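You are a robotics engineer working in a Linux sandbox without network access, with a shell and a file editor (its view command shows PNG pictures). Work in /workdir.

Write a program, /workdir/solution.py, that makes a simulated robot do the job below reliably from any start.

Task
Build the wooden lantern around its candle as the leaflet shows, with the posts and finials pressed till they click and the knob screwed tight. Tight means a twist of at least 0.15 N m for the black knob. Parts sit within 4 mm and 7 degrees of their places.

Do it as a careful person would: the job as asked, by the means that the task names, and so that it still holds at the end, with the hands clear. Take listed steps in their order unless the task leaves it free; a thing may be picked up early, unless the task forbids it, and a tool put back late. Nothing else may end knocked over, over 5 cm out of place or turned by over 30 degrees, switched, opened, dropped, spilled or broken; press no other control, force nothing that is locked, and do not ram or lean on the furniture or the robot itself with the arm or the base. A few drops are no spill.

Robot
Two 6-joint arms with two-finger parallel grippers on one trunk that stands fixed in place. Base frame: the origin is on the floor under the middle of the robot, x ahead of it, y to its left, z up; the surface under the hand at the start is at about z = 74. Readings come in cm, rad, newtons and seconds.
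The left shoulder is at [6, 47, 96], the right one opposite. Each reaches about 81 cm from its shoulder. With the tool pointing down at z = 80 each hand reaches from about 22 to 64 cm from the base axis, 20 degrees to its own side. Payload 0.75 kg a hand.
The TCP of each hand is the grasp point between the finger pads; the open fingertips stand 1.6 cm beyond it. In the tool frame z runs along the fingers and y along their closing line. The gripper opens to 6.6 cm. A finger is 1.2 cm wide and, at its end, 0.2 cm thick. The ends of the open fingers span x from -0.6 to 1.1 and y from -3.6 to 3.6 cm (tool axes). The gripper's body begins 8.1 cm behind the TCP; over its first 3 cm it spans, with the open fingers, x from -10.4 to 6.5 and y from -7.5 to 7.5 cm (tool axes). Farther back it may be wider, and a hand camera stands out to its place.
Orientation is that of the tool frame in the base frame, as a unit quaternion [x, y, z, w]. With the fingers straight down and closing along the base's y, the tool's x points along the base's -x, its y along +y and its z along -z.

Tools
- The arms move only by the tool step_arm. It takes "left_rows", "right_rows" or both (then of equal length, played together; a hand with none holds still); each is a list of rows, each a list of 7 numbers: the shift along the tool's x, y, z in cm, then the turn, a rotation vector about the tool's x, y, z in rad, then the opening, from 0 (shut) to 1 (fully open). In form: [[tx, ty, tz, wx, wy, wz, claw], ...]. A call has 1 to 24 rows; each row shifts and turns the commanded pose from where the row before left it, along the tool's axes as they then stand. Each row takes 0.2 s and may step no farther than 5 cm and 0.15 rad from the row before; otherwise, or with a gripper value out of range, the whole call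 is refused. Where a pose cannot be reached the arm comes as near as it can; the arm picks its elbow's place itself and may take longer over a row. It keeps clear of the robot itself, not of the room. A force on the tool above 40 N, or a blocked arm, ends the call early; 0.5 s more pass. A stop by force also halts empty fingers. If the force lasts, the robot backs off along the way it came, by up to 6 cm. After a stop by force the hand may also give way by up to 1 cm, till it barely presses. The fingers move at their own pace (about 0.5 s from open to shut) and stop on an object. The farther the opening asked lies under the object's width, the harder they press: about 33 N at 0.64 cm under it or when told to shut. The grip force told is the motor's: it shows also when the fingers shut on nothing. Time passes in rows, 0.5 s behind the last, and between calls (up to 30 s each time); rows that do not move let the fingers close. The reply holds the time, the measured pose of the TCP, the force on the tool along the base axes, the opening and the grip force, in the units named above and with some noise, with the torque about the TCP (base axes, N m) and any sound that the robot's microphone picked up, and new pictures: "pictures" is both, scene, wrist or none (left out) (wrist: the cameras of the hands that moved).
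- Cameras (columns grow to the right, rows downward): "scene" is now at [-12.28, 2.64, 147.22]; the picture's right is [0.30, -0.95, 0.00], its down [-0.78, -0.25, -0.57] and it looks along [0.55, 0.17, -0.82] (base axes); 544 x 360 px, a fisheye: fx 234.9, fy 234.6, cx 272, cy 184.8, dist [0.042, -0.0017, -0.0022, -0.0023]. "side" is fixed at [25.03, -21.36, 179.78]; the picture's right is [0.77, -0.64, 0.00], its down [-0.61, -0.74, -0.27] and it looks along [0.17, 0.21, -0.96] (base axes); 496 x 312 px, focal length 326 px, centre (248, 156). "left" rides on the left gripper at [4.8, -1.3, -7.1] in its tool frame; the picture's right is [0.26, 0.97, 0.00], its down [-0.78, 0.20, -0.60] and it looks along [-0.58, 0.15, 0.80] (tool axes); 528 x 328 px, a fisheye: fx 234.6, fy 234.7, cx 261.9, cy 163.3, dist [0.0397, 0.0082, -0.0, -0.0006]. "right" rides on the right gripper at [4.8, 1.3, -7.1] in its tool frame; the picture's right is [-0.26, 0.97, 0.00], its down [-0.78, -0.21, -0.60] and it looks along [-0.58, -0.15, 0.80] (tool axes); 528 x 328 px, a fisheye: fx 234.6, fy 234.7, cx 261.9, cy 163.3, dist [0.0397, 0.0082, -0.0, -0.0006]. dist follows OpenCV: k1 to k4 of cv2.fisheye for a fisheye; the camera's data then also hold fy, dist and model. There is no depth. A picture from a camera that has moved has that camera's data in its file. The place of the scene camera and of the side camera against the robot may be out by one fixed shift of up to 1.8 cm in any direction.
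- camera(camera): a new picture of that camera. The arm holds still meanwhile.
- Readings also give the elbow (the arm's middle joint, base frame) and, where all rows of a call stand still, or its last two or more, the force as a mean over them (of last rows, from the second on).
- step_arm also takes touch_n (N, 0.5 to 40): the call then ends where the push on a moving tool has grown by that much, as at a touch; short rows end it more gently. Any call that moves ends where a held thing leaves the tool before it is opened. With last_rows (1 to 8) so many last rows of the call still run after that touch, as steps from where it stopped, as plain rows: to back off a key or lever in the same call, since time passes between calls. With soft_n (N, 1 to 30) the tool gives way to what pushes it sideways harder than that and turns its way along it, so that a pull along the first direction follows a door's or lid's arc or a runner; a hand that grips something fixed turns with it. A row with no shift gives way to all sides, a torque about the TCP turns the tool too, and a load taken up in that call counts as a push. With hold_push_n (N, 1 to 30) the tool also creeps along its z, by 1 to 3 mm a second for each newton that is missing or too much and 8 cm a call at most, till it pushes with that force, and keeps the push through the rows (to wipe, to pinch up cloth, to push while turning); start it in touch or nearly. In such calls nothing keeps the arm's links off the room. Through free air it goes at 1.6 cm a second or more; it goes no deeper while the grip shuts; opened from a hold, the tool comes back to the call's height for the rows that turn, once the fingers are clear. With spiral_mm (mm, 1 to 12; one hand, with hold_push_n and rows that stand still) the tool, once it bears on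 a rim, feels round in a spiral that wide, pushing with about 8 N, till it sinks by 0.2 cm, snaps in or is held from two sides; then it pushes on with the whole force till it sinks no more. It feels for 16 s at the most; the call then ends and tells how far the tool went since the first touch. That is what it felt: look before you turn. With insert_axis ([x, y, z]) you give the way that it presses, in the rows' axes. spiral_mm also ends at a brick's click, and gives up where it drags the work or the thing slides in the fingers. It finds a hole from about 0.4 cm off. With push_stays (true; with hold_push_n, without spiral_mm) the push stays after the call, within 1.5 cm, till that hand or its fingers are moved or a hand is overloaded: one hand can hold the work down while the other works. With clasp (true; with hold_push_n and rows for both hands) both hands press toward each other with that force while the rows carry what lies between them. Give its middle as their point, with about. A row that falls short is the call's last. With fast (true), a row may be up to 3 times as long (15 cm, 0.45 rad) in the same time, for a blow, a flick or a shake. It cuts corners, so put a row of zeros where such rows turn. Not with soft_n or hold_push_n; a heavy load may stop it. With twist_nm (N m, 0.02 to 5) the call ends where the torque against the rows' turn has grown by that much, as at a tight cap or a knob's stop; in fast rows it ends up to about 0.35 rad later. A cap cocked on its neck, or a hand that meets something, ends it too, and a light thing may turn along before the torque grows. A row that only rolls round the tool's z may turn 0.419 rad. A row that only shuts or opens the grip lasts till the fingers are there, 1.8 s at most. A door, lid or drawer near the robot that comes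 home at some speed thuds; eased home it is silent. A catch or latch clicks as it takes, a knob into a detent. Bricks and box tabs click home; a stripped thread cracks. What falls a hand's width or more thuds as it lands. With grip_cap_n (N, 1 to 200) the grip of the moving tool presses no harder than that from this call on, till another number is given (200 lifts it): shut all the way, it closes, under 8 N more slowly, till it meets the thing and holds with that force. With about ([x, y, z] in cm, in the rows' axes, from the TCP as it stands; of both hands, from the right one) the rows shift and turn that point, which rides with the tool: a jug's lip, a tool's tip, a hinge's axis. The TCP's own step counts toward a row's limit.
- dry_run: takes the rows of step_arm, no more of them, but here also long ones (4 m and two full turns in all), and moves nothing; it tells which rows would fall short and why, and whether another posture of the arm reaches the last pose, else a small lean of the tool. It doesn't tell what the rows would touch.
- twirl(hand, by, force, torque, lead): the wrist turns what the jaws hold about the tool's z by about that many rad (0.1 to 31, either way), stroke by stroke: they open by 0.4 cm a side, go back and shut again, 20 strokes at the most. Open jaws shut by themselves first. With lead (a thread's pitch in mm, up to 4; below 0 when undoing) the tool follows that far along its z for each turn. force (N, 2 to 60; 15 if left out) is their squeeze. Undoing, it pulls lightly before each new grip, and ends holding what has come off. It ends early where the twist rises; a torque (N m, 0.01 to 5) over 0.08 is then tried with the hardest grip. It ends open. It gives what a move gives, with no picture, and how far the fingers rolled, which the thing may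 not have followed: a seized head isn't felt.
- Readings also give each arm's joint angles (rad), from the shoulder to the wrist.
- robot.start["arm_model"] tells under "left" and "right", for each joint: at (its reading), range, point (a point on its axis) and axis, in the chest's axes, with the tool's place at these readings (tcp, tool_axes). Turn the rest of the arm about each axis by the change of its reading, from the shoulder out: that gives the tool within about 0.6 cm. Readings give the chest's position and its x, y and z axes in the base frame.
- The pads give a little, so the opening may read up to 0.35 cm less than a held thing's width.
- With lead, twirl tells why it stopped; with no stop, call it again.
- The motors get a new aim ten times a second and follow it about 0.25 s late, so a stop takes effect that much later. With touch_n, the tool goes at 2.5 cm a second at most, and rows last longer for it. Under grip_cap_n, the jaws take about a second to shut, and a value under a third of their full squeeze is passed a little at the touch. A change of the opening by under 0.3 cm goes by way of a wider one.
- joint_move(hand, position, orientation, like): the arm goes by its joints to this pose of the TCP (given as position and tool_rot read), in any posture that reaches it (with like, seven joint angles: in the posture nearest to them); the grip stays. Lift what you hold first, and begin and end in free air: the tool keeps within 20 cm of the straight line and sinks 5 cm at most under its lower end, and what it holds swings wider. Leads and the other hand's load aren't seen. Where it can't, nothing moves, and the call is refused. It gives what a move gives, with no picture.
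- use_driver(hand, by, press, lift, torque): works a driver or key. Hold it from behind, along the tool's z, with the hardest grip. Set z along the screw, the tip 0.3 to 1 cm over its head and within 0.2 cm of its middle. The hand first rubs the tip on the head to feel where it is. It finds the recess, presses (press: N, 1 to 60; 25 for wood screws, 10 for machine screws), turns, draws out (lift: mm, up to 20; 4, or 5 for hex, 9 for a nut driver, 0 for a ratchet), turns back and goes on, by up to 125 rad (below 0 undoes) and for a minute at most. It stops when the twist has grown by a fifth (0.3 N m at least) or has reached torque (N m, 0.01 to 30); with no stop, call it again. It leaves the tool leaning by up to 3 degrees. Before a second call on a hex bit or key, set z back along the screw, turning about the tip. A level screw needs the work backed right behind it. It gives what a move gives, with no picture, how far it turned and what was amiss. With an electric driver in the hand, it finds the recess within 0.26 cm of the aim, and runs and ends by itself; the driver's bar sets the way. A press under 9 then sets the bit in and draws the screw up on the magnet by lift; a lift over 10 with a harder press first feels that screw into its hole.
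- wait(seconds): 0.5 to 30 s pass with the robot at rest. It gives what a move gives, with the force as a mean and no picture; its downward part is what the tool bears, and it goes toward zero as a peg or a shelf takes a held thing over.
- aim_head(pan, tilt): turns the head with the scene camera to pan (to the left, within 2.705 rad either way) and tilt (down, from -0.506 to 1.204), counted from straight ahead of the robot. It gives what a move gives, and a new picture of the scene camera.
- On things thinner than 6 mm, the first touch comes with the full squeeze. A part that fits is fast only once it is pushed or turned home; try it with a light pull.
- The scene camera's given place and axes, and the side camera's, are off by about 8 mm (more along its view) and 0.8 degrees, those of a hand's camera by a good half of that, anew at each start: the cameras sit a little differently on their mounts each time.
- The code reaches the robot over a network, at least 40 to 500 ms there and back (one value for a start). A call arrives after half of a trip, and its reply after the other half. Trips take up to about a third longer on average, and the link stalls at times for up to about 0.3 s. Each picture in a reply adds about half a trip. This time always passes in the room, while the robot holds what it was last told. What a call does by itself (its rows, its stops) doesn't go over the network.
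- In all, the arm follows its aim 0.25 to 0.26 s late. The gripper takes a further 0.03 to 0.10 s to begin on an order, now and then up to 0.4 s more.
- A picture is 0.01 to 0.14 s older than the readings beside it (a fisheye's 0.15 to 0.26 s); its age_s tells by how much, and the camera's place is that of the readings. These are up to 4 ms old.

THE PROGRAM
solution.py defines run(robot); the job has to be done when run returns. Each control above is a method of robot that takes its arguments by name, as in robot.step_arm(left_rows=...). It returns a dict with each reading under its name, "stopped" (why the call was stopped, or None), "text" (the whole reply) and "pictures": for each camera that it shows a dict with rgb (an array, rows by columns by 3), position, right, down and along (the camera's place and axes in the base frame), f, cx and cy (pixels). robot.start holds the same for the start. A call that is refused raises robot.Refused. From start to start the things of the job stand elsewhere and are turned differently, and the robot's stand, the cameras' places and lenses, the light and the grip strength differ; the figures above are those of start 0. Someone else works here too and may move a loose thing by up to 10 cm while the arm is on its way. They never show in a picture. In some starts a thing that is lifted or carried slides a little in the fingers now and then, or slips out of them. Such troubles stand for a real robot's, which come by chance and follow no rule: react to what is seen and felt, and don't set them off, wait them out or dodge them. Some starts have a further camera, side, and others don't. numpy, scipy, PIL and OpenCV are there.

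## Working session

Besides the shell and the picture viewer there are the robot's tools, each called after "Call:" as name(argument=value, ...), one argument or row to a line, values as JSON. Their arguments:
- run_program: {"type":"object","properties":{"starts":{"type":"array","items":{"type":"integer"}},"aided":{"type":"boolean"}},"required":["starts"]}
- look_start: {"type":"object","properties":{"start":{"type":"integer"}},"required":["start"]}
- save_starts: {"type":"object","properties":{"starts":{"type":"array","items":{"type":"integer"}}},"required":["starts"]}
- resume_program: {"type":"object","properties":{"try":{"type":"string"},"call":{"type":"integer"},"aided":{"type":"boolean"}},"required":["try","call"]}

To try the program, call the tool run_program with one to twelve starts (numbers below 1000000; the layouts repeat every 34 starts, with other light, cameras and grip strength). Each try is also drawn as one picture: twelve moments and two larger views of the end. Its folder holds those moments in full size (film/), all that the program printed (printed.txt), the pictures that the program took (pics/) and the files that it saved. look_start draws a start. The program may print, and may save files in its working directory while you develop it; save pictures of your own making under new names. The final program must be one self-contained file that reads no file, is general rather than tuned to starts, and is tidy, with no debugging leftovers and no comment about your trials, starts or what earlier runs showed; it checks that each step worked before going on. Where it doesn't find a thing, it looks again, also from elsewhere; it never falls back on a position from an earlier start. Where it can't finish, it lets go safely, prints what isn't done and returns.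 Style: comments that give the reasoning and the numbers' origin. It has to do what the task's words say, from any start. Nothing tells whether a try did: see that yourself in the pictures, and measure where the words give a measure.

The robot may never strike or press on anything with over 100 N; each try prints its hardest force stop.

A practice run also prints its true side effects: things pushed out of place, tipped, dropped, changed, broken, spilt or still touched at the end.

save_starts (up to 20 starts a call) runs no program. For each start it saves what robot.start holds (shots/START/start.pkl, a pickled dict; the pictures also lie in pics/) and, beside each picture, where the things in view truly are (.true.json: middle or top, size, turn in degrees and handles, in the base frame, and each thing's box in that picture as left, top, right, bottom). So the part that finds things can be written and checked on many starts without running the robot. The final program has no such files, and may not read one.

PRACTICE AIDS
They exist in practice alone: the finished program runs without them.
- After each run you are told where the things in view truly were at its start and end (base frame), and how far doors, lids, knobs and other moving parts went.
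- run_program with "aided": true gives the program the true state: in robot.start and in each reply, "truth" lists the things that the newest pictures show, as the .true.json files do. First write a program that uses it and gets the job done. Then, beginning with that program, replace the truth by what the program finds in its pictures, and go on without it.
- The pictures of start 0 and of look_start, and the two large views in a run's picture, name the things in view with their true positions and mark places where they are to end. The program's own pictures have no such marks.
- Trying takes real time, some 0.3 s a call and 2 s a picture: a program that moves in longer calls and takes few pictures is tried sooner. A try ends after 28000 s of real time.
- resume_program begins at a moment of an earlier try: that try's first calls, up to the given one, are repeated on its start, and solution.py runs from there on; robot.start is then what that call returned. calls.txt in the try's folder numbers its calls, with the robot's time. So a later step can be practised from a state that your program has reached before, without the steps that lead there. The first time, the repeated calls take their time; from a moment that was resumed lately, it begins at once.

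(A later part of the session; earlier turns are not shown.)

```bash
cd /workdir; cat src/g_bench.py src/d_finding.py
```

```text
# ---------------------------------------------------------------- looking about

class Bench:
    """Both hands, and what their cameras have shown of the table."""
    # The right hand's first views, mirrored for the left: the TCP from the middle between the
    # trays, tilt and roll. The first shows both trays and the base; then the roll changes by
    # degrees, so that each view's error is small by what the ones before have taught.
    SURVEY = [(0, -16, 27, 0.6, -2.9), (8, -40, 27, 0.6, -2.9), (-8, -52, 27, 0.5, -2.9), (-14, -10, 28, 0.5, -2.9),
              (-6, -24, 24, 0.15, -1.7), (-14, -10, 24, 0.2, -0.7), (-18, -26, 24, 0, 0.9), (-20, -46, 26, -0.2, 0)]
    CLEAR_VIEWS = unit(np.array([[-0.22, 0, 1], [-0.42, 0, 1]]))   # in the tool frame: over and between the fingertips

    def __init__(self, robot):
        self.world, self.hands, self.head, self.heard = World(), {}, None, []
        self.finder, self.surveyed = Finder(self.world), 0
        self.stand = self.world.add('stand', pose(), np.zeros(6))
        for side in HANDS:
            self.hands[side] = Hand(robot, self.world, side, self.hands, self.heard)

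    @property
    def base(self):
        return self.world.of('base')[0]

    def clicked(self):
        """A post or finial snaps as it goes home, and pops if it is drawn out again."""
        return [sound for sound in self.heard if sound in ('snap', 'pop')][-1:] == ['snap']

    def other(self, hand):
        return self.hands['left' if hand.side == 'right' else 'right']

    def visible(self):
        """The things whose shapes are known well enough to steer by."""
        return [thing for thing in self.world.things if thing.kind not in ('leaflet', 'wall', 'stand')]

    def placed(self, without=()):
        """Shapes and poses of all that is not in a hand."""
        return [(thing.shape, thing.pose()) for thing in self.world.things
                if thing not in without and not any(thing is hand.held for hand in self.hands.values())]

    def travel(self, hand, q):
        room = Room(self.placed() + self.other(hand).solids())
        if abs(q - hand.q).max() > hand.TICK:
            hand.follow(Router(hand, room, hand.balls()).way(hand.q, q))

    def aimed(self, hand, place, tilt, roll):
        """The readings for a pose that is given for the right hand, or its mirror image for the left."""
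        sign = 1 if hand.side == 'right' else -1
        place = np.array(place) * [1, sign, 1]
        way = place - SHOULDER[hand.side]
        return hand.posture(pose(place, tool_axes(np.arctan2(way[1], way[0]), tilt, sign * roll)))

    def park(self, hand):
        self.travel(hand, self.aimed(hand, (30, -50, 108), 0, 0))

    def look(self, hand, tries=2):
        """Takes a picture with a hand's camera and learns from it."""
        picture = Picture(hand.call('camera', camera=hand.side)['pictures'][hand.side], hand.camera)
        if hand.gap > 3 and not hand.held:
            hand.fingers.shape = finger_shape(hand.gap)
            self.world.study(picture, [hand.fingers], 1)
        for either in self.hands.values():
            either.hide(picture)
        world = self.world
        things = self.visible()
        before = world.x.copy(), world.P.copy()
        picture.sights = world.study(picture, things, tries)
        for thing, slips in self.slips():
            share = agreement([picture.sights[other] for other in things if other is thing or other.under(thing)])
            if share < 0.6 and picture.sights[thing].worth.sum() > 12:
                better, unknowns = world.trace(picture, thing, slips)
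                if better > max(share + 0.08, 0.5):
                    world.x, world.P = before
                    world.x[thing.unknowns] = unknowns
                    world.P[thing.unknowns, thing.unknowns] += 0.1 * slips.T @ slips
                    before = world.x.copy(), world.P.copy()
                    picture.sights = world.study(picture, things, tries)
        return picture

    def slips(self):
        """What can move unfelt, with its three likeliest steps: a part in the fingers, and the base on the table."""
        for part in filter(None, (hand.held for hand in self.hands.values())):
            pivot = np.array([0, 0.1, 0])
            yield part, np.array([[*cross(pivot, part.local()[:3, 3] - TIP / 2), *pivot], [0.4, 0, 0, 0, 0, 0], [0, 0, 0.5, 0, 0, 0]])
        for base in self.world.of('base'):
            if base.parent is None:
                yield base, np.diag([0.8, 0.8, 0, 0, 0, 0.1])[[0, 1, 5]]

    def look_with_head(self):
        data = self.hands['left'].call('aim_head', pan=0, tilt=0.9)['pictures']['scene']
        self.head = self.head or Camera(self.world, camera_pose(data), [0.8] * 3 + [0.012] * 3)   # the task's error
        picture = Picture(data, self.head)
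        for hand in self.hands.values():
            hand.hide(picture)
        return picture

    def find_trays(self):
        """Finds the large things from the head, and with them what stands in the trays' racks."""
        world, picture = self.world, self.look_with_head()
        trays, bases = (self.finder.guesses(kind, [picture], count, []) for kind, count in (('tray', 2), ('base', 1)))
        if len(trays) < 2 or not bases:
            raise Trouble('the trays and the base are not to be seen')
        rough, exact = spread(1.5, 0.02, 0.002, 0.08), spread(0.2, 0.01, 0.001, 0.005)
        left, right = (world.add('tray', T, rough) for _, T in sorted(trays, key=lambda guess: -guess[1][1, 3]))
        world.add('base', bases[0][1], rough)
        rack = world.add('rack', pose(), exact, left)
        world.add('sticks', pose(), exact, right)
        for x in RACK_PLACES:
            world.add('post', pose((x, POST_ROW, TRAY_FLOOR)), spread(0.1, 0.01, 0.006, 0.02), rack)
            world.add('panel', upright((x, PANEL_ROW, TRAY_FLOOR), np.pi / 2), spread(0.15, 0.01, 0.015, 0.015), rack)
        world.study(picture, world.of('tray', 'base'))
        self.finder.find_leaflet(picture)
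        world.add('wall', shifted(pose(right.pose()[:3, 3]), (0, -42, 0)), np.zeros(6))   # the nearest that the wall stands
        return picture

    def sweep(self):
        """Pictures of the whole table from both hands."""
        middle = np.mean([tray.pose()[:3, 3] for tray in self.world.of('tray')], 0)
        pictures = []
        for hand in self.hands.values():
            self.park(self.other(hand))
            for *offset, tilt, roll in self.SURVEY:
                q = self.aimed(hand, middle * [0.5, 0.5 if hand.side == 'right' else -0.5, 1] + [26, 0, 0] + offset, tilt, roll)
                if np.isfinite(strain(q)):
                    self.travel(hand, q)
                    pictures.append(self.look(hand, tries=8))
        return pictures

    def survey(self):
        world, finder = self.world, self.finder
        world.things = [self.stand]
        for hand in self.hands.values():
            hand.reckon()
        for hand in self.hands.values():
            self.park(hand)
        from_head = self.find_trays()
        pictures = self.sweep()
        world.study(from_head, world.of('tray', 'base', 'rack', 'post', 'panel'))
        for picture in pictures:
            world.anchor(picture, self.visible())
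        pictures.append(from_head)
        finder.find_front_edge(pictures)
        missing = list(LOOSE)
        for thing in finder.find(LOOSE, pictures):
            missing.remove(thing.kind)
        # What is still missing after a few more views is hidden, and is sought again when it is needed.
        self.search(missing, None, pictures, 5)
        self.surveyed = finder.coverage(pictures)[1]

    def search(self, kinds, near, pictures, views):
        """Looks for things: from several sides round the place where they were last, then where the table was seen least."""
        kinds, targets = list(kinds), []
        for view in range(views):
            if not kinds:
                break
            target = near if near is not None and view < 3 else self.least_seen(pictures, targets, near)
            targets.append(target)
            hands = sorted(self.hands.values(), key=lambda hand: norm(target - SHOULDER[hand.side]))
            hand = hands[target is near and view == 2]
            with contextlib.suppress(Trouble):
                eyes = [picture.T[:3, 3] for picture in pictures if picture.q is not None]
                self.travel(hand, self.viewpoint(hand, box_corners(target, np.array([7, 7, 0])), 1.25,
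                                                 self.other(hand).solids(), self.placed(), unlike=eyes))
                pictures.append(self.look(hand, tries=8))
                for thing in self.finder.find(kinds, pictures):
                    kinds.remove(thing.kind)

    def least_seen(self, pictures, tried, near):
        grid, weight = self.finder.coverage(pictures)
        need = np.exp(-(weight + self.surveyed * (near is None)) / 0.25) * self.finder.on_table(grid, 1)
        need *= (np.minimum(*(norm(grid - shoulder) for shoulder in SHOULDER.values())) < 80) & (abs(grid[..., 1] + 4) < 58)
        for thing in self.world.of('base', 'roof', 'leaflet'):   # nothing shows under or behind these
            beyond = abs(carry(inverse(upright(thing.pose()[:3, 3], yaw_of(thing.pose()))), grid)[..., :2])
            need *= (beyond > [15 if thing.kind == 'leaflet' else 7, thing.shape.half[1]]).any(-1)
        need = cv2.blur(need, (9, 9)) / (1 + (0 if near is None else norm(grid - near) / 25))
        for target in tried:
            need *= 0.3 + 0.7 * ramp(norm(grid - target), 6, 16)
        return grid[np.unravel_index(need.argmax(), need.shape)]

    def viewpoint(self, hand, points, slope, keep_off=(), in_the_way=(), along=None, unlike=()):
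        """A posture in which the camera looks down on the points at about this slope.

        The hand stays clear of the shapes to keep off. It looks rather along a level line, if one
        is given, and not from where the eyes were that it is to be unlike.
        """
        target, mount = points.mean(0), hand.camera.local()[:3, 3]
        way, poses = target - SHOULDER[hand.side], [hand.pose()]
        for swing, tilt, roll in itertools.product(np.arange(-0.9, 1, 0.3), np.arange(0, 1.5, 0.2), (0, -0.8, 0.8, -1.6, 1.6, -2.7, 2.7)):
            R = tool_axes(np.arctan2(way[1], way[0]) + swing, tilt, roll)
            poses += [pose(target - R @ (distance * aim + mount), R) for distance in (19, 22, 26, 30, 35) for aim in self.CLEAR_VIEWS]
        poses = np.array(poses)
        postures, eyes = hand.posture(poses), poses[:, :3, 3] + poses[:, :3, :3] @ mount
        postures[0] = hand.q
        rays, travel = unit(eyes - target), norm((postures - hand.q) * [1, 1, 1, 0.5, 0.5, 0.3])
        shown = hand.sees(poses, points)
        costs = (0.5 * strain(postures) + norm(eyes - target) / 8 + 4 * (np.arcsin(rays[:, 2]) - slope) ** 2
                 + 0.2 * travel + 0.3 * (travel > 0) + 6 * (1 - shown.mean(1)))
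        if along is not None:
            costs += 1.5 * (1 - (unit(rays[:, :2]) @ unit(along[:2])) ** 2)
        for eye in unlike:
            costs += 6 * ramp(rays @ unit(eye - target), 0.8, 1)
        router = Router(hand, Room(self.placed() + list(keep_off)), bulk(hand.OPEN))
        screens = [(shape, inverse(T)) for shape, T in [*in_the_way, (self.stand.shape, pose())]]
        best, tested = (np.inf, None), 0
        for k in np.argsort(costs):
            if costs[k] >= best[0] or tested > 60:
                break
            gap = router.gap(postures[k])
            if gap > 2.0:
                hidden = np.any([shape.hides(carry(back, points), carry(back, eyes[k])) for shape, back in screens], 0)
                best, tested = min(best, (costs[k] + 0.5 * max(4 - gap, 0) + 5 * (hidden & shown[k]).mean(), k)), tested + 1
        if best[1] is None:
            raise Trouble(f'the {hand.side} hand finds no place to look from')
        return postures[best[1]]


# ---------------------------------------------------------------- finding things

LOOSE = ['dish', 'candle', 'roof', *BLOCK_WIDTHS, 'bead', 'knob'] + ['finial'] * 4   # the parts that have no rack


def box_corners(middle, half):
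    return middle + half * np.array(list(itertools.product((-1, 1), repeat=3)))


class Finder:
    """Finds things in pictures whose poses are known: by colour in a view from above, then by edges."""
    # For each kind: its colour, the height at which it is widest, that width, and whether it is round.
    LOOKS = {'tray': (GREEN, 1.0, TRAY_SIZE, False), 'base': (BROWN, 1.6, (14.5, 14.5), False),
             'roof': (WHITE, 2.8, (13.2, 13.2), False), 'candle': (CREAM, 5.0, (4.4, 4.4), True),
             'dish': (BROWN, 1.3, (5.8, 5.8), True), 'bead': (WHITE, 1.9, (2.1, 2.1), True),
             'knob': (BLACK, 1.8, (3.0, 3.0), True), 'finial': (BLACK, 1.2, (1.8, 1.8), True),
             **{name: (BROWN, 1.1, (wide, wide), False) for name, wide in BLOCK_WIDTHS.items()}}
    AREA = np.array([[14.0, -78.0], [92.0, 70.0]])   # all of the table that either arm can reach
    GLIMPSE = 0.02   # the weight of the faintest view that counts in full; one from 30 cm above has 1

    def __init__(self, world):
        self.world = world
        self.probe = Thing(world, None, pose(), np.zeros(6))   # stands in for a guess while it is tested
        self.front = None   # the table's front edge, as x = front[0] + front[1] * y

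    def floor_at(self, place):
        """The height of what a thing would stand on here."""
        for tray in self.world.of('tray'):
            if (abs(carry(inverse(tray.pose()), place)[:2]) < np.array(TRAY_SIZE) / 2).all():
                return TABLE + TRAY_FLOOR
        return TABLE

    def on_table(self, places, margin=0.0):
        return places[..., 0] > self.front[0] + self.front[1] * places[..., 1] + margin

    def from_above(self, pictures, colour, height, cell, known=()):
        """The colour on a level plane and how well each cell was seen, leaving out what known things hide."""
        x, y = (np.arange(low, high, cell) for low, high in self.AREA.T)
        grid = np.stack(np.meshgrid(x, y, [TABLE + height], indexing='ij'), -1)[:, :, 0]
        total, weight = np.zeros(grid.shape[:2], np.float32), np.zeros(grid.shape[:2], np.float32)
        coarse = grid[::4, ::4]   # the projection is smooth, so every fourth cell is enough
        index = np.mgrid[:len(x), :len(y)].astype(np.float32) / 4
        for picture in pictures:
            free = picture.free.copy()
            for thing in known:
                for block in thing.shape.blocks:
                    picture.blot(free, carry(thing.pose(), box_corners(*block)), 1)
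            way = picture.T[:3, 3] - coarse
            sharpness = np.maximum(way[..., 2], 0) ** 4 / norm(way) ** 6 * 30 ** 2   # near and steep counts most
            maps = np.dstack([picture.pixels(coarse), sharpness]).astype(np.float32)
            u, v, sharpness = cv2.split(cv2.remap(maps, index[1], index[0], cv2.INTER_LINEAR, borderMode=cv2.BORDER_REPLICATE))
            seen = sharpness * cv2.remap(free, u, v, cv2.INTER_NEAREST)
            total += seen * cv2.remap(picture.paint[colour], u, v, cv2.INTER_LINEAR) / 255
            weight += seen
        return grid, total / (weight + 1e-6), weight

    def find_front_edge(self, pictures):
        """The table begins where the brown floor and the robot's black stand end."""
        grid, brown, weight = self.from_above(pictures, BROWN, 0, 0.5)
        seen = ramp(weight, 0, self.GLIMPSE)
        off = (brown + self.from_above(pictures, BLACK, 0, 0.5)[1] > 0.5) * seen
        on = seen - off
        split = (np.cumsum(off - 1.5 * on, 0)[:70]).argmax(0)
        columns = np.flatnonzero((abs(grid[0, :, 1]) < 45) & (split > 0) & (seen[split + 3, np.arange(len(split))] > 0.9))
        x, y = grid[split[columns], columns, 0] + 0.25, grid[0, columns, 1]
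        lines = [(np.median(x - slope * y), slope) for slope in np.arange(-0.3, 0.3, 0.01)]
        self.front = min(lines, key=lambda line: np.minimum(abs(x - line[0] - line[1] * y), 1.5).sum())

    def find_leaflet(self, picture):
        """The leaflet is the one leaning sheet that is full of print and has plain wall around it."""
        light = picture.tones[..., 0].astype(np.float32)
        printed = cv2.morphologyEx(light, cv2.MORPH_BLACKHAT, np.ones((7, 7))) > 0.15 * cv2.dilate(light, np.ones((7, 7)))
        printed = cv2.blur(cv2.morphologyEx(printed.astype(np.float32), cv2.MORPH_CLOSE, np.ones((9, 9))), (3, 3))
        wide, high = SHAPES['leaflet'].half[1], SHAPES['leaflet'].height
        sheet = [(0, y, z) for y in np.linspace(2 - wide, wide - 2, 10) for z in np.linspace(2, high - 2, 8)]
        around = [(0, y, z) for y in (-wide - 0.5, wide + 0.5) for z in np.linspace(8, high, 10)]
        around += [(0, y, high + 1) for y in np.linspace(-wide, wide, 12)]
        places = np.mgrid[52:84:0.7, -25:25:0.7, TABLE:TABLE + 1].reshape(3, -1).T
        options = []
        for yaw in np.arange(-0.3, 0.31, 0.05):
            R = about_z(yaw) @ about_y(LEAFLET_LEAN)
            inside, outside = (picture.sample(printed, picture.pixels(places[:, None] + np.array(points) @ R.T)).mean(1)
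                               for points in (sheet, around))
            options.append(((inside - outside).max(), pose(places[(inside - outside).argmax()], R)))
        return self.world.add('leaflet', max(options, key=lambda option: option[0])[1], spread(1.0, 0.01, 0.01, 0.04))

    def guesses(self, kind, pictures, count, known):
        """The poses at which the kind's colour fills its outline and stops there, best first."""
        colour, height, size, is_round = self.LOOKS[kind]
        cell = max(0.25, size[0] / 24)
        grid, paint, weight = self.from_above(pictures, colour, height, cell, known)
        seen, band = ramp(weight, 0, self.GLIMPSE), max(0.7, size[0] / 10)
        half = int((norm(size) / 2 + band) / cell) + 1
        cells = np.mgrid[-half:half + 1, -half:half + 1].transpose(1, 2, 0) * cell
        yaws = [0] if is_round else np.radians(np.arange(-30, 31, 5) if kind == 'tray' else np.arange(-45, 45, 10))
        scores = []
        for yaw in yaws:
            beyond = norm(cells) - size[0] / 2 if is_round else (abs(cells @ about_z(yaw)[:2, :2]) - np.array(size) / 2).max(-1)
            means = []
            for kernel, doubt in (((beyond < 0) & (beyond > -2 * band), 0.25), ((beyond > 0) & (beyond < band), 0.05)):
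                kernel = (kernel / kernel.sum()).astype(np.float32)
                means.append(cv2.filter2D(paint * seen, -1, kernel) / (cv2.filter2D(seen, -1, kernel) * (1 - doubt) + doubt))
            scores.append(means[0] - means[1])
        best = np.max(scores, 0)
        if self.front is not None:
            best *= self.on_table(grid)
        found = []
        for _ in range(count):
            i, j = np.unravel_index(best.argmax(), best.shape)
            if best[i, j] < 0.2:
                break
            place = grid[i, j] * [1, 1, 0]
            floor = TABLE if kind in ('tray', 'base') else TABLE + 1.4 if kind == 'roof' else self.floor_at(place)
            found.append((float(best[i, j]), upright(place + floor * UP, yaws[np.argmax([score[i, j] for score in scores])])))
            best[norm(grid[..., :2] - place[:2]) < 0.7 * size[1]] = 0
        return found

    def settle(self, thing, pictures, doubt):
        """Fits one thing to its four best pictures; returns the share of its edges found, and how many were sought."""
        start, prior, middle = thing.pose(), np.diag(np.asarray(doubt, float) ** -2), thing.middle()
        others = [(other.shape, other.pose()) for other in self.world.things if other is not thing]
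        sights = []
        for picture in sorted(pictures, key=lambda picture: norm(picture.T[:3, 3] - middle)):
            if len(sights) < 4 and picture.has(picture.free, picture.pixels(middle)):
                sights += [sight for sight in [Sight(picture, thing, start, others)] if sight.count >= 10]
        for reach in (16, 12, 8, 5, 3.5, 2.5)[2 * (thing.shape.height < 5):] if sights else ():
            for sight in sights:
                sight.project(thing.pose())
                sight.search(reach)
            to_middle = np.block([[np.eye(3), skew(thing.pose()[:3, 3] - thing.middle())], [np.zeros((3, 3)), np.eye(3)]])
            H, g = (sum(terms) for terms in zip(*(sight.evidence() for sight in sights)))
            step = np.linalg.solve(to_middle.T @ H @ to_middle + prior, to_middle.T @ g + prior @ step_to(start, thing.pose()))
            thing.put(nudged(thing.pose(), step), doubt)
        return agreement(sights), sum(sight.worth.sum() for sight in sights)

    def obstacles(self):
        return [thing for thing in self.world.things if thing.kind not in ('tray', 'wall', 'stand')]

    def coverage(self, pictures):
        """Places all over the table, and how well the pictures show what may lie there."""
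        grid, _, weight = self.from_above(pictures, BLACK, 1.0, 1.5, self.obstacles())
        return grid, weight

    def find(self, kinds, pictures):
        """Adds to the world those of the kinds that show in the pictures, the clearest first."""
        kinds, found = list(kinds), []
        for group in (('roof', 'candle'), tuple(self.LOOKS)):   # tall things hide small ones
            options, known = [], self.obstacles()
            for kind in sorted(set(kinds) & set(group)):
                self.probe.kind, self.probe.shape = kind, SHAPES[kind]
                for score, T in self.guesses(kind, pictures, kinds.count(kind) + 3, known):
                    self.probe.put(T, self.doubt(kind, 0.6))
                    share, worth = self.settle(self.probe, pictures, self.doubt(kind, 0.6))
                    options.append((share * worth / (worth + 4) + 0.5 * score, kind, self.probe.pose()))
            for merit, kind, T in sorted(options, key=lambda option: -option[0]):
                taken = any(norm(T[:2, 3] - thing.pose()[:2, 3]) < 0.8 * max(thing.shape.half[0], SHAPES[kind].half[0])
                            for thing in self.world.of('base', *LOOSE) if thing.kind != 'roof' and thing.parent is None)
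                if merit > 0.7 and kind in kinds and not taken:
                    found.append(self.world.add(kind, T, self.doubt(kind, 0.25)))
                    kinds.remove(kind)
        return found

    @staticmethod
    def doubt(kind, shift):
        """Loose parts stand flat, but the roof may lie askew on a rim or on other parts."""
        return spread(shift, shift, shift / 5, shift / 4) if kind == 'roof' else spread(shift, 0.02, 0.003, shift / 3)
```

```bash
cd /workdir; cat pl.py; cat pall.sh; cat mp.py; cat u24.py; cat harness.py; cat build.py; cat opt.py; ls layouts; ls runs
```

```text
# planning-only dry run on recorded layouts
import build,sys,time,pickle,traceback,types,io,contextlib as cl
exec(compile(build.source(),'/workdir/lib_pl','exec')); open('/workdir/lib_pl','w').write(build.source())
np.set_printoptions(precision=2,suppress=True,linewidth=200,legacy='1.25')
START=pickle.load(open('/workdir/shots/0/start.pkl','rb')); MOVES=[]; HIDDEN=[]
def tele(f,plan,seat):
    p=plan.part; aside=seat.owner is None; MOVES.append((p.kind,plan.hand.side,plan.cost,aside,np.arcsin(-plan.hold[2,0])))
    p.put(plan.goal if aside else inverse(seat.owner.pose())@plan.goal,np.zeros(6),seat.owner); f.bench.heard.append('snap')
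Fitter.transfer=tele; Fitter.slide=lambda f,plan,poses:tele(f,plan,Seat('base',None,plan.goal,[0])); Bench.park=lambda *a:None
def reveal(b,kinds,*a):
    for h in HIDDEN[:]:
        if h[0] in kinds and b.world.of('roof')[0].parent: b.world.add(h[0],h[1],np.zeros(6)); HIDDEN.remove(h)
Bench.search=reveal; Builder.TRIES=1
def setup(n):
    b=Builder(types.SimpleNamespace(start=START)); things,b.bench.finder.front=pickle.load(open(f'/workdir/layouts/{n}.pkl','rb')); made=[]; MOVES.clear(); HIDDEN.clear()
    roof=[T for k,T,_ in things if k=='roof'][0]
    for kind,T,par in things:
        if kind in LOOSE and kind!='roof' and abs(carry(inverse(roof),T[:3,3])[:2]).max()<5: HIDDEN.append((kind,T)); made.append(None)
        else: made.append(b.world.add(kind,T,np.zeros(6),None if par is None else made[par]))
    b.todo.pop(0); return b
def plan(n):
    b=setup(n); t0=time.process_time(); o=io.StringIO()
    with cl.redirect_stdout(o): b.build()
    print(n,'ok' if not b.todo else 'FAIL '+o.getvalue().split('\n')[0][9:],b.site is not None and b.site[:2,3],'cpu %.0f'%(time.process_time()-t0),' '.join('%s%s:%s%.0f'%('*'*a,k[:3],h[0],c) for k,h,c,a,t in MOVES if c>2.5 or a and k!='base'),flush=True); return b
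if __name__=='__main__':
    for n in sys.argv[1:]: plan(int(n))
cd /workdir; export OMP_NUM_THREADS=1 OPENBLAS_NUM_THREADS=1; echo ${@:-$(seq 0 33)} | tr ' ' '\n' | xargs -P2 -n3 python ${PROG:-pl.py} 2>&1 | sort -n
# top-down maps of layouts
import build,sys,pickle
exec(build.source())
def draw(n,site=None,sc=4):
    things,front=pickle.load(open(f'/workdir/layouts/{n}.pkl','rb')); im=np.full((62*sc,124*sc,3),255,np.uint8); P=[]
    px=lambda p:(int((62-p[1])*sc),int((76-p[0])*sc))
    for kind,T,par in things:
        T=T if par is None else P[par]@T; P.append(T)
        if kind in('stand','wall','leaflet'): continue
        col={'tray':(0,160,0),'knob':(0,0,255),'finial':(0,0,0),'bead':(255,0,0),'candle':(0,180,220),'dish':(200,0,200)}.get(kind,(40,80,140))
        for (m,h),r in list(zip(SHAPES[kind].blocks,SHAPES[kind].rounding))[:1 if kind in('tray','roof','base','post') else 9]:
            if r: cv2.circle(im,px(carry(T,m)),int(r*sc),col,1)
            else: cv2.polylines(im,[np.array([px(carry(T,m+h*[a,b,0])) for a,b in((1,1),(1,-1),(-1,-1),(-1,1))])],True,col,1)
    for s in SHOULDER.values():
        for r in(49,55): cv2.circle(im,px(s),r*sc,(200,200,200),1)
    cv2.line(im,px((front[0]+60*front[1],60)),px((front[0]-60*front[1],-60)),(0,0,0),1); cv2.line(im,px((19,60)),px((19,-60)),(150,150,255),1)
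    if site: cv2.drawMarker(im,px(site),(0,0,255)); cv2.circle(im,px(site),int(7.25*sc),(0,0,255),1)
    cv2.putText(im,str(n),(5,20),0,.7,(0,0,0)); return im
if __name__=='__main__':
    A=[eval(a) for a in sys.argv[1:]]; I=[draw(*a) if isinstance(a,tuple) else draw(a) for a in A]
    while len(I)%2: I.append(I[0]*0)
    cv2.imwrite('v/a.png',np.vstack([np.hstack(I[k:k+2]) for k in range(0,len(I),2)]))
from pl import *
def table(b,kind,part=None,start=None):
    P=b.planner; part=part or min(b.loose(kind),key=lambda p:norm(p.pose()[:3,3]-SHOULDER['left'])); room,balls=Room(b.bench.placed([part])),bulk(opening(kind))
    base=b.bench.base if norm((b.bench.base.pose()-b.site)[:3,3])<1 else Spot(b.site); roof=Spot(shifted(b.site,ROOF_HEIGHT*UP))
    seats=[s for s in seats_for(kind,base,roof) if not any(s.has(p) for p in b.fitted if p.kind==kind)]; seat=max(seats,key=lambda s:norm(s.pose()[:3,3]-SHOULDER['left']))
    print(kind,part.pose()[:3,3],'->',seat.pose()[:3,3]); tilts=np.arange(-1.05,1.3,.15); print('       ',*['%4.1f'%t for t in tilts])
    for h in b.bench.hands.values():
        for name,poses,rise in(('take',np.array([part.pose()@s for s in turns(GRIPS[kind][3])]),2.5),('put ',np.array(seat.goals()),seat.gates[0]+1.5)):
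            row=[]
            for t in tilts:
                c,k=P.easiest(h,poses@hold_on(kind,t),rise,back_off(kind),room,balls,np.inf); c0,k0=P.easiest(h,poses@hold_on(kind,t),rise,back_off(kind),Room([(SHAPES['base'],pose())]),balls+[0,0,0,-50],np.inf)
                row.append('%4.1f'%c if k is not None else '   c' if k0 is not None else '   -')
            print(h.side[0],name,' ',*row)
if __name__=='__main__':
    for a in sys.argv[1:]:
        n,k=a.split(','); b=plan(int(n)); table(b,k)
# ================= development harness (not part of the final program)
import pickle, time, traceback, os, sys
np.set_printoptions(precision=2, suppress=True, linewidth=200, legacy='1.25')
OPT = {}
exec(open('/workdir/opt.py').read())
class Proxy:
    def __init__(s, robot, n=0):
        s.r, s.start, s.n, s.f, s.t = robot, robot.start, n, open('log.pkl', 'wb'), 0
        s.Refused = robot.Refused; s.keep('start', {}, robot.start)
    def keep(s, name, k, r):
        r = dict(r); r['pictures'] = {c: {a: b for a, b in p.items() if a != 'rgb'} for c, p in r.get('pictures', {}).items()}
        ex = {h: (H.command.copy(), H.way.copy(), H.learnt.copy(), H.held and H.held.kind) for h, H in B[0].bench.hands.items()} if B else None
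        pickle.dump((name, k, r, ex), s.f); s.f.flush()
    def __getattr__(s, name):
        def call(**k):
            r = getattr(s.r, name)(**k); s.n += 1; s.keep(name, k, r); s.t = r.get('time', s.t)
            ex = [l for l in r['text'].split('\n') if l and not l.startswith(('time', 'left_', 'right_', 'chest', 'head pan')) and 'joints allow' not in l]
            if ex and name != 'camera': log('   !', name, ex)
            return r
        return call
B, PX, LOGF, NPIC = [], [], [], [0]
def log(*a):
    print(f'[{PX[0].n} {PX[0].t:.0f}s]', *a, file=LOGF[0], flush=True)
class Pk(pickle.Pickler):
    def persistent_id(s, o):
        if isinstance(o, Proxy): return ('robot', 0)
        if isinstance(o, type) and globals().get(o.__name__) is o and o.__module__ == Builder.__module__: return ('class', o.__name__)
        if isinstance(o, Shape):
            for k, v in SHAPES.items():
                if v is o: return ('shape', k)
class Un(pickle.Unpickler):
    def persistent_load(s, p): return PX[0] if p[0] == 'robot' else globals()[p[1]] if p[0] == 'class' else SHAPES[p[1]]
def hook(cls, name, before=None, after=None):
    if not hasattr(cls, name): return
    old = getattr(cls, name)
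    def new(*a, **k):
        if before: before(*a, **k)
        r = old(*a, **k)
        if after: after(r, *a, **k)
        return r
    setattr(cls, name, new)
def checkpoint(b, name, *a):
    log('=====', name, 'cpu %.0f' % time.process_time())
    with open(f'cp{PX[0].n}.pkl', 'wb') as f: Pk(f).dump(b)
def ints(v): return ','.join('%d' % round(x) for x in v)
def miss(part):
    m = step_to(part.pose(), OPT['seat'].over(part, 0))
    return 'miss %s/%s' % (ints(m[:3] * 100), ints(m[3:] * 1000)) if norm(m[:2]) < 3 else ''
def looked(p, bench, hand, *a, **k):
    S = p.sights; NPIC[0] += 1; dots = []
    for s in S.values():
        if s.count and hasattr(s, 'spots'):
            g = s.hit & (abs(((s.found - s.spots) * s.across).sum(1)) < 1.1) if hasattr(s, 'found') and len(s.found) == len(s.spots) else np.zeros(s.count, bool)
            dots.append(np.c_[s.spots, g].astype(np.float32))
    pickle.dump((PX[0].n, hand.side, np.vstack(dots) if dots else np.zeros((0, 3)), np.packbits(p.free)), DOTS); DOTS.flush()
    held = [h.held for h in bench.hands.values() if h.held]; f = OPT.get('focus')
    t = lambda x: '%s %.2f/%d' % (x.kind[:4], S[x].share, S[x].worth.sum())
    s = ''
    if held and OPT.get('seat'):
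        s = miss(held[0])
        s += ' in %s' % ints((bench.world.x[held[0].unknowns] * [100, 100, 100, 1000, 1000, 1000])[[0, 2, 4]])
    elif f in S and OPT.get('plan') and hand is OPT['plan'].hand and f.parent is OPT['par']:
        s = 'off %s' % (inverse(OPT['plan'].grasp()) @ hand.pose())[:3, 3]
    log('look', hand.side[0], '%.2f' % agreement(S.values()), t(f) if f in S else '', s, *['LOW ' + t(x) for x in S if x is not f and x.kind not in ('tray','sticks','rack') and S[x].worth.sum() > 15 and S[x].share < .25 and hasattr(S[x], 'found')])
def transferring(b, plan, seat):
    OPT.update(focus=plan.part, seat=seat, plan=plan, par=plan.part.parent); T = plan.goal @ plan.hold
    log('plan', plan.part.kind, plan.hand.side, 'cost %.1f' % plan.cost, 'tilt %.2f' % np.arcsin(-plan.hold[2, 0]), 'lean %.2f' % plan.lean[1, 2], plan.part.pose()[:3, 3], '->', plan.goal[:3, 3], 'q', plan.hand.posture(plan.grasp())[3:], plan.hand.posture(T)[3:])
hook(Builder, "step", lambda b, *a: checkpoint(b, *a)); hook(Bench, 'look', None, looked); hook(Fitter, 'watch', transferring)
hook(Fitter, 'confirm', None, lambda r, f, h, p: log('left', p.kind, miss(p)))
_T = Trouble.__init__
def _ti(s, *a): _T(s, *a); s.at = PX[0].n
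_A = Builder.attempt
def _att(b, action, *a):
    def act(*a):
        try: action(*a)
        except Trouble as t:
            log(' X ', action.__name__, repr(t), '<', ' '.join(f.name for f in traceback.extract_tb(t.__traceback__)[1:] if f.name not in ('new', 'act'))); raise
    return _A(b, act, *a)
Builder.attempt = _att
hook(Hand, 'sink', None, lambda r, h, d, *a, **k: log('sink %.2f up %.2f' % (d, r), miss(h.held) if h.held else ''))
hook(Hand, 'hover', None, lambda r, h, T, n: log('hover', n, miss(h.held), 'aim', ints((T @ h.held.local() - OPT['seat'].pose())[:2, 3] * 100)))
hook(World, 'trace', None, lambda r, w, p, t, s: log('trace', t.kind, '%.2f' % r[0], ints((np.array(r[1]) - w.x[t.unknowns]) * [100, 100, 100, 1000, 1000, 1000])))
hook(Hand, 'press', None, lambda r, h, f, *a, **k: log('press', f, 'z %.2f' % h.pose()[2, 3], 'gap', h.gap))
hook(Hand, 'open', None, lambda r, h, g: g == 0 and log('shut', h.gap))
hook(Finder, 'find', None, lambda r, f, kinds, *a, **k: log('found', len(r), 'of', len(kinds), [(t.kind[:3], *t.pose()[:2, 3].round(1)) for t in r]))
def run(robot):
    global DOTS
    LOGF.append(open('log.txt', 'w')); DOTS = open('dots.pkl', 'wb'); cp = OPT.get('resume')
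    PX.append(Proxy(robot, int(cp.split('cp')[-1][:-4]) if cp else 0))
    B.append(Un(open(cp, 'rb')).load() if cp else Builder(PX[0])); b = B[0]
    if 'steps' in OPT: b.todo = b.todo[:OPT['steps']]
    if 'patch' in OPT: OPT['patch'](b)
    try: b.build()
    except BaseException as e:
        log(traceback.format_exc()); print('FAILED', b.todo[:1], repr(e))
    checkpoint(b, "end"); print('calls', PX[0].n, 'pics', NPIC[0], 'cpu %.0f' % time.process_time(), 'left', len(b.todo))
import glob,sys
def source(upto='z'):
    return ''.join(open(f).read() for f in sorted(glob.glob('/workdir/src/*.py')) if f.split('/')[-1][0]<=upto)
if __name__=='__main__':
    s=source()
    open('/workdir/lib.py','w').write(s)
    for f in sys.argv[1:]: s+='\n\n'+open(f).read()
    open('/workdir/solution.py','w').write(s)
OPT.update(steps=1)
0.pkl
1.pkl
10.pkl
11.pkl
12.pkl
13.pkl
14.pkl
15.pkl
16.pkl
17.pkl
18.pkl
19.pkl
2.pkl
20.pkl
21.pkl
22.pkl
23.pkl
24.pkl
25.pkl
26.pkl
27.pkl
28.pkl
29.pkl
3.pkl
30.pkl
31.pkl
32.pkl
33.pkl
4.pkl
5.pkl
6.pkl
7.pkl
8.pkl
9.pkl
003_start0
004_start0
004_start2
004_start5
005_start0
005_start21
005_start32
006_start13
007_start20
008_start27
009_start34
009_start35
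009_start36
009_start37
009_start38
009_start39
009_start40
009_start41
009_start42
009_start43
009_start44
009_start45
010_start36
011_start39
012_start39
012_start42
013_start39
014_start36
014_start39
014_start42
015_start36
015_start39
015_start42
016_start36
017_start36
018_start36
019_start46
019_start47
019_start48
019_start49
019_start50
019_start51
019_start52
019_start53
019_start54
019_start55
019_start56
019_start57
020_start58
020_start59
020_start60
020_start61
020_start62
020_start63
020_start64
020_start65
020_start66
020_start67
```

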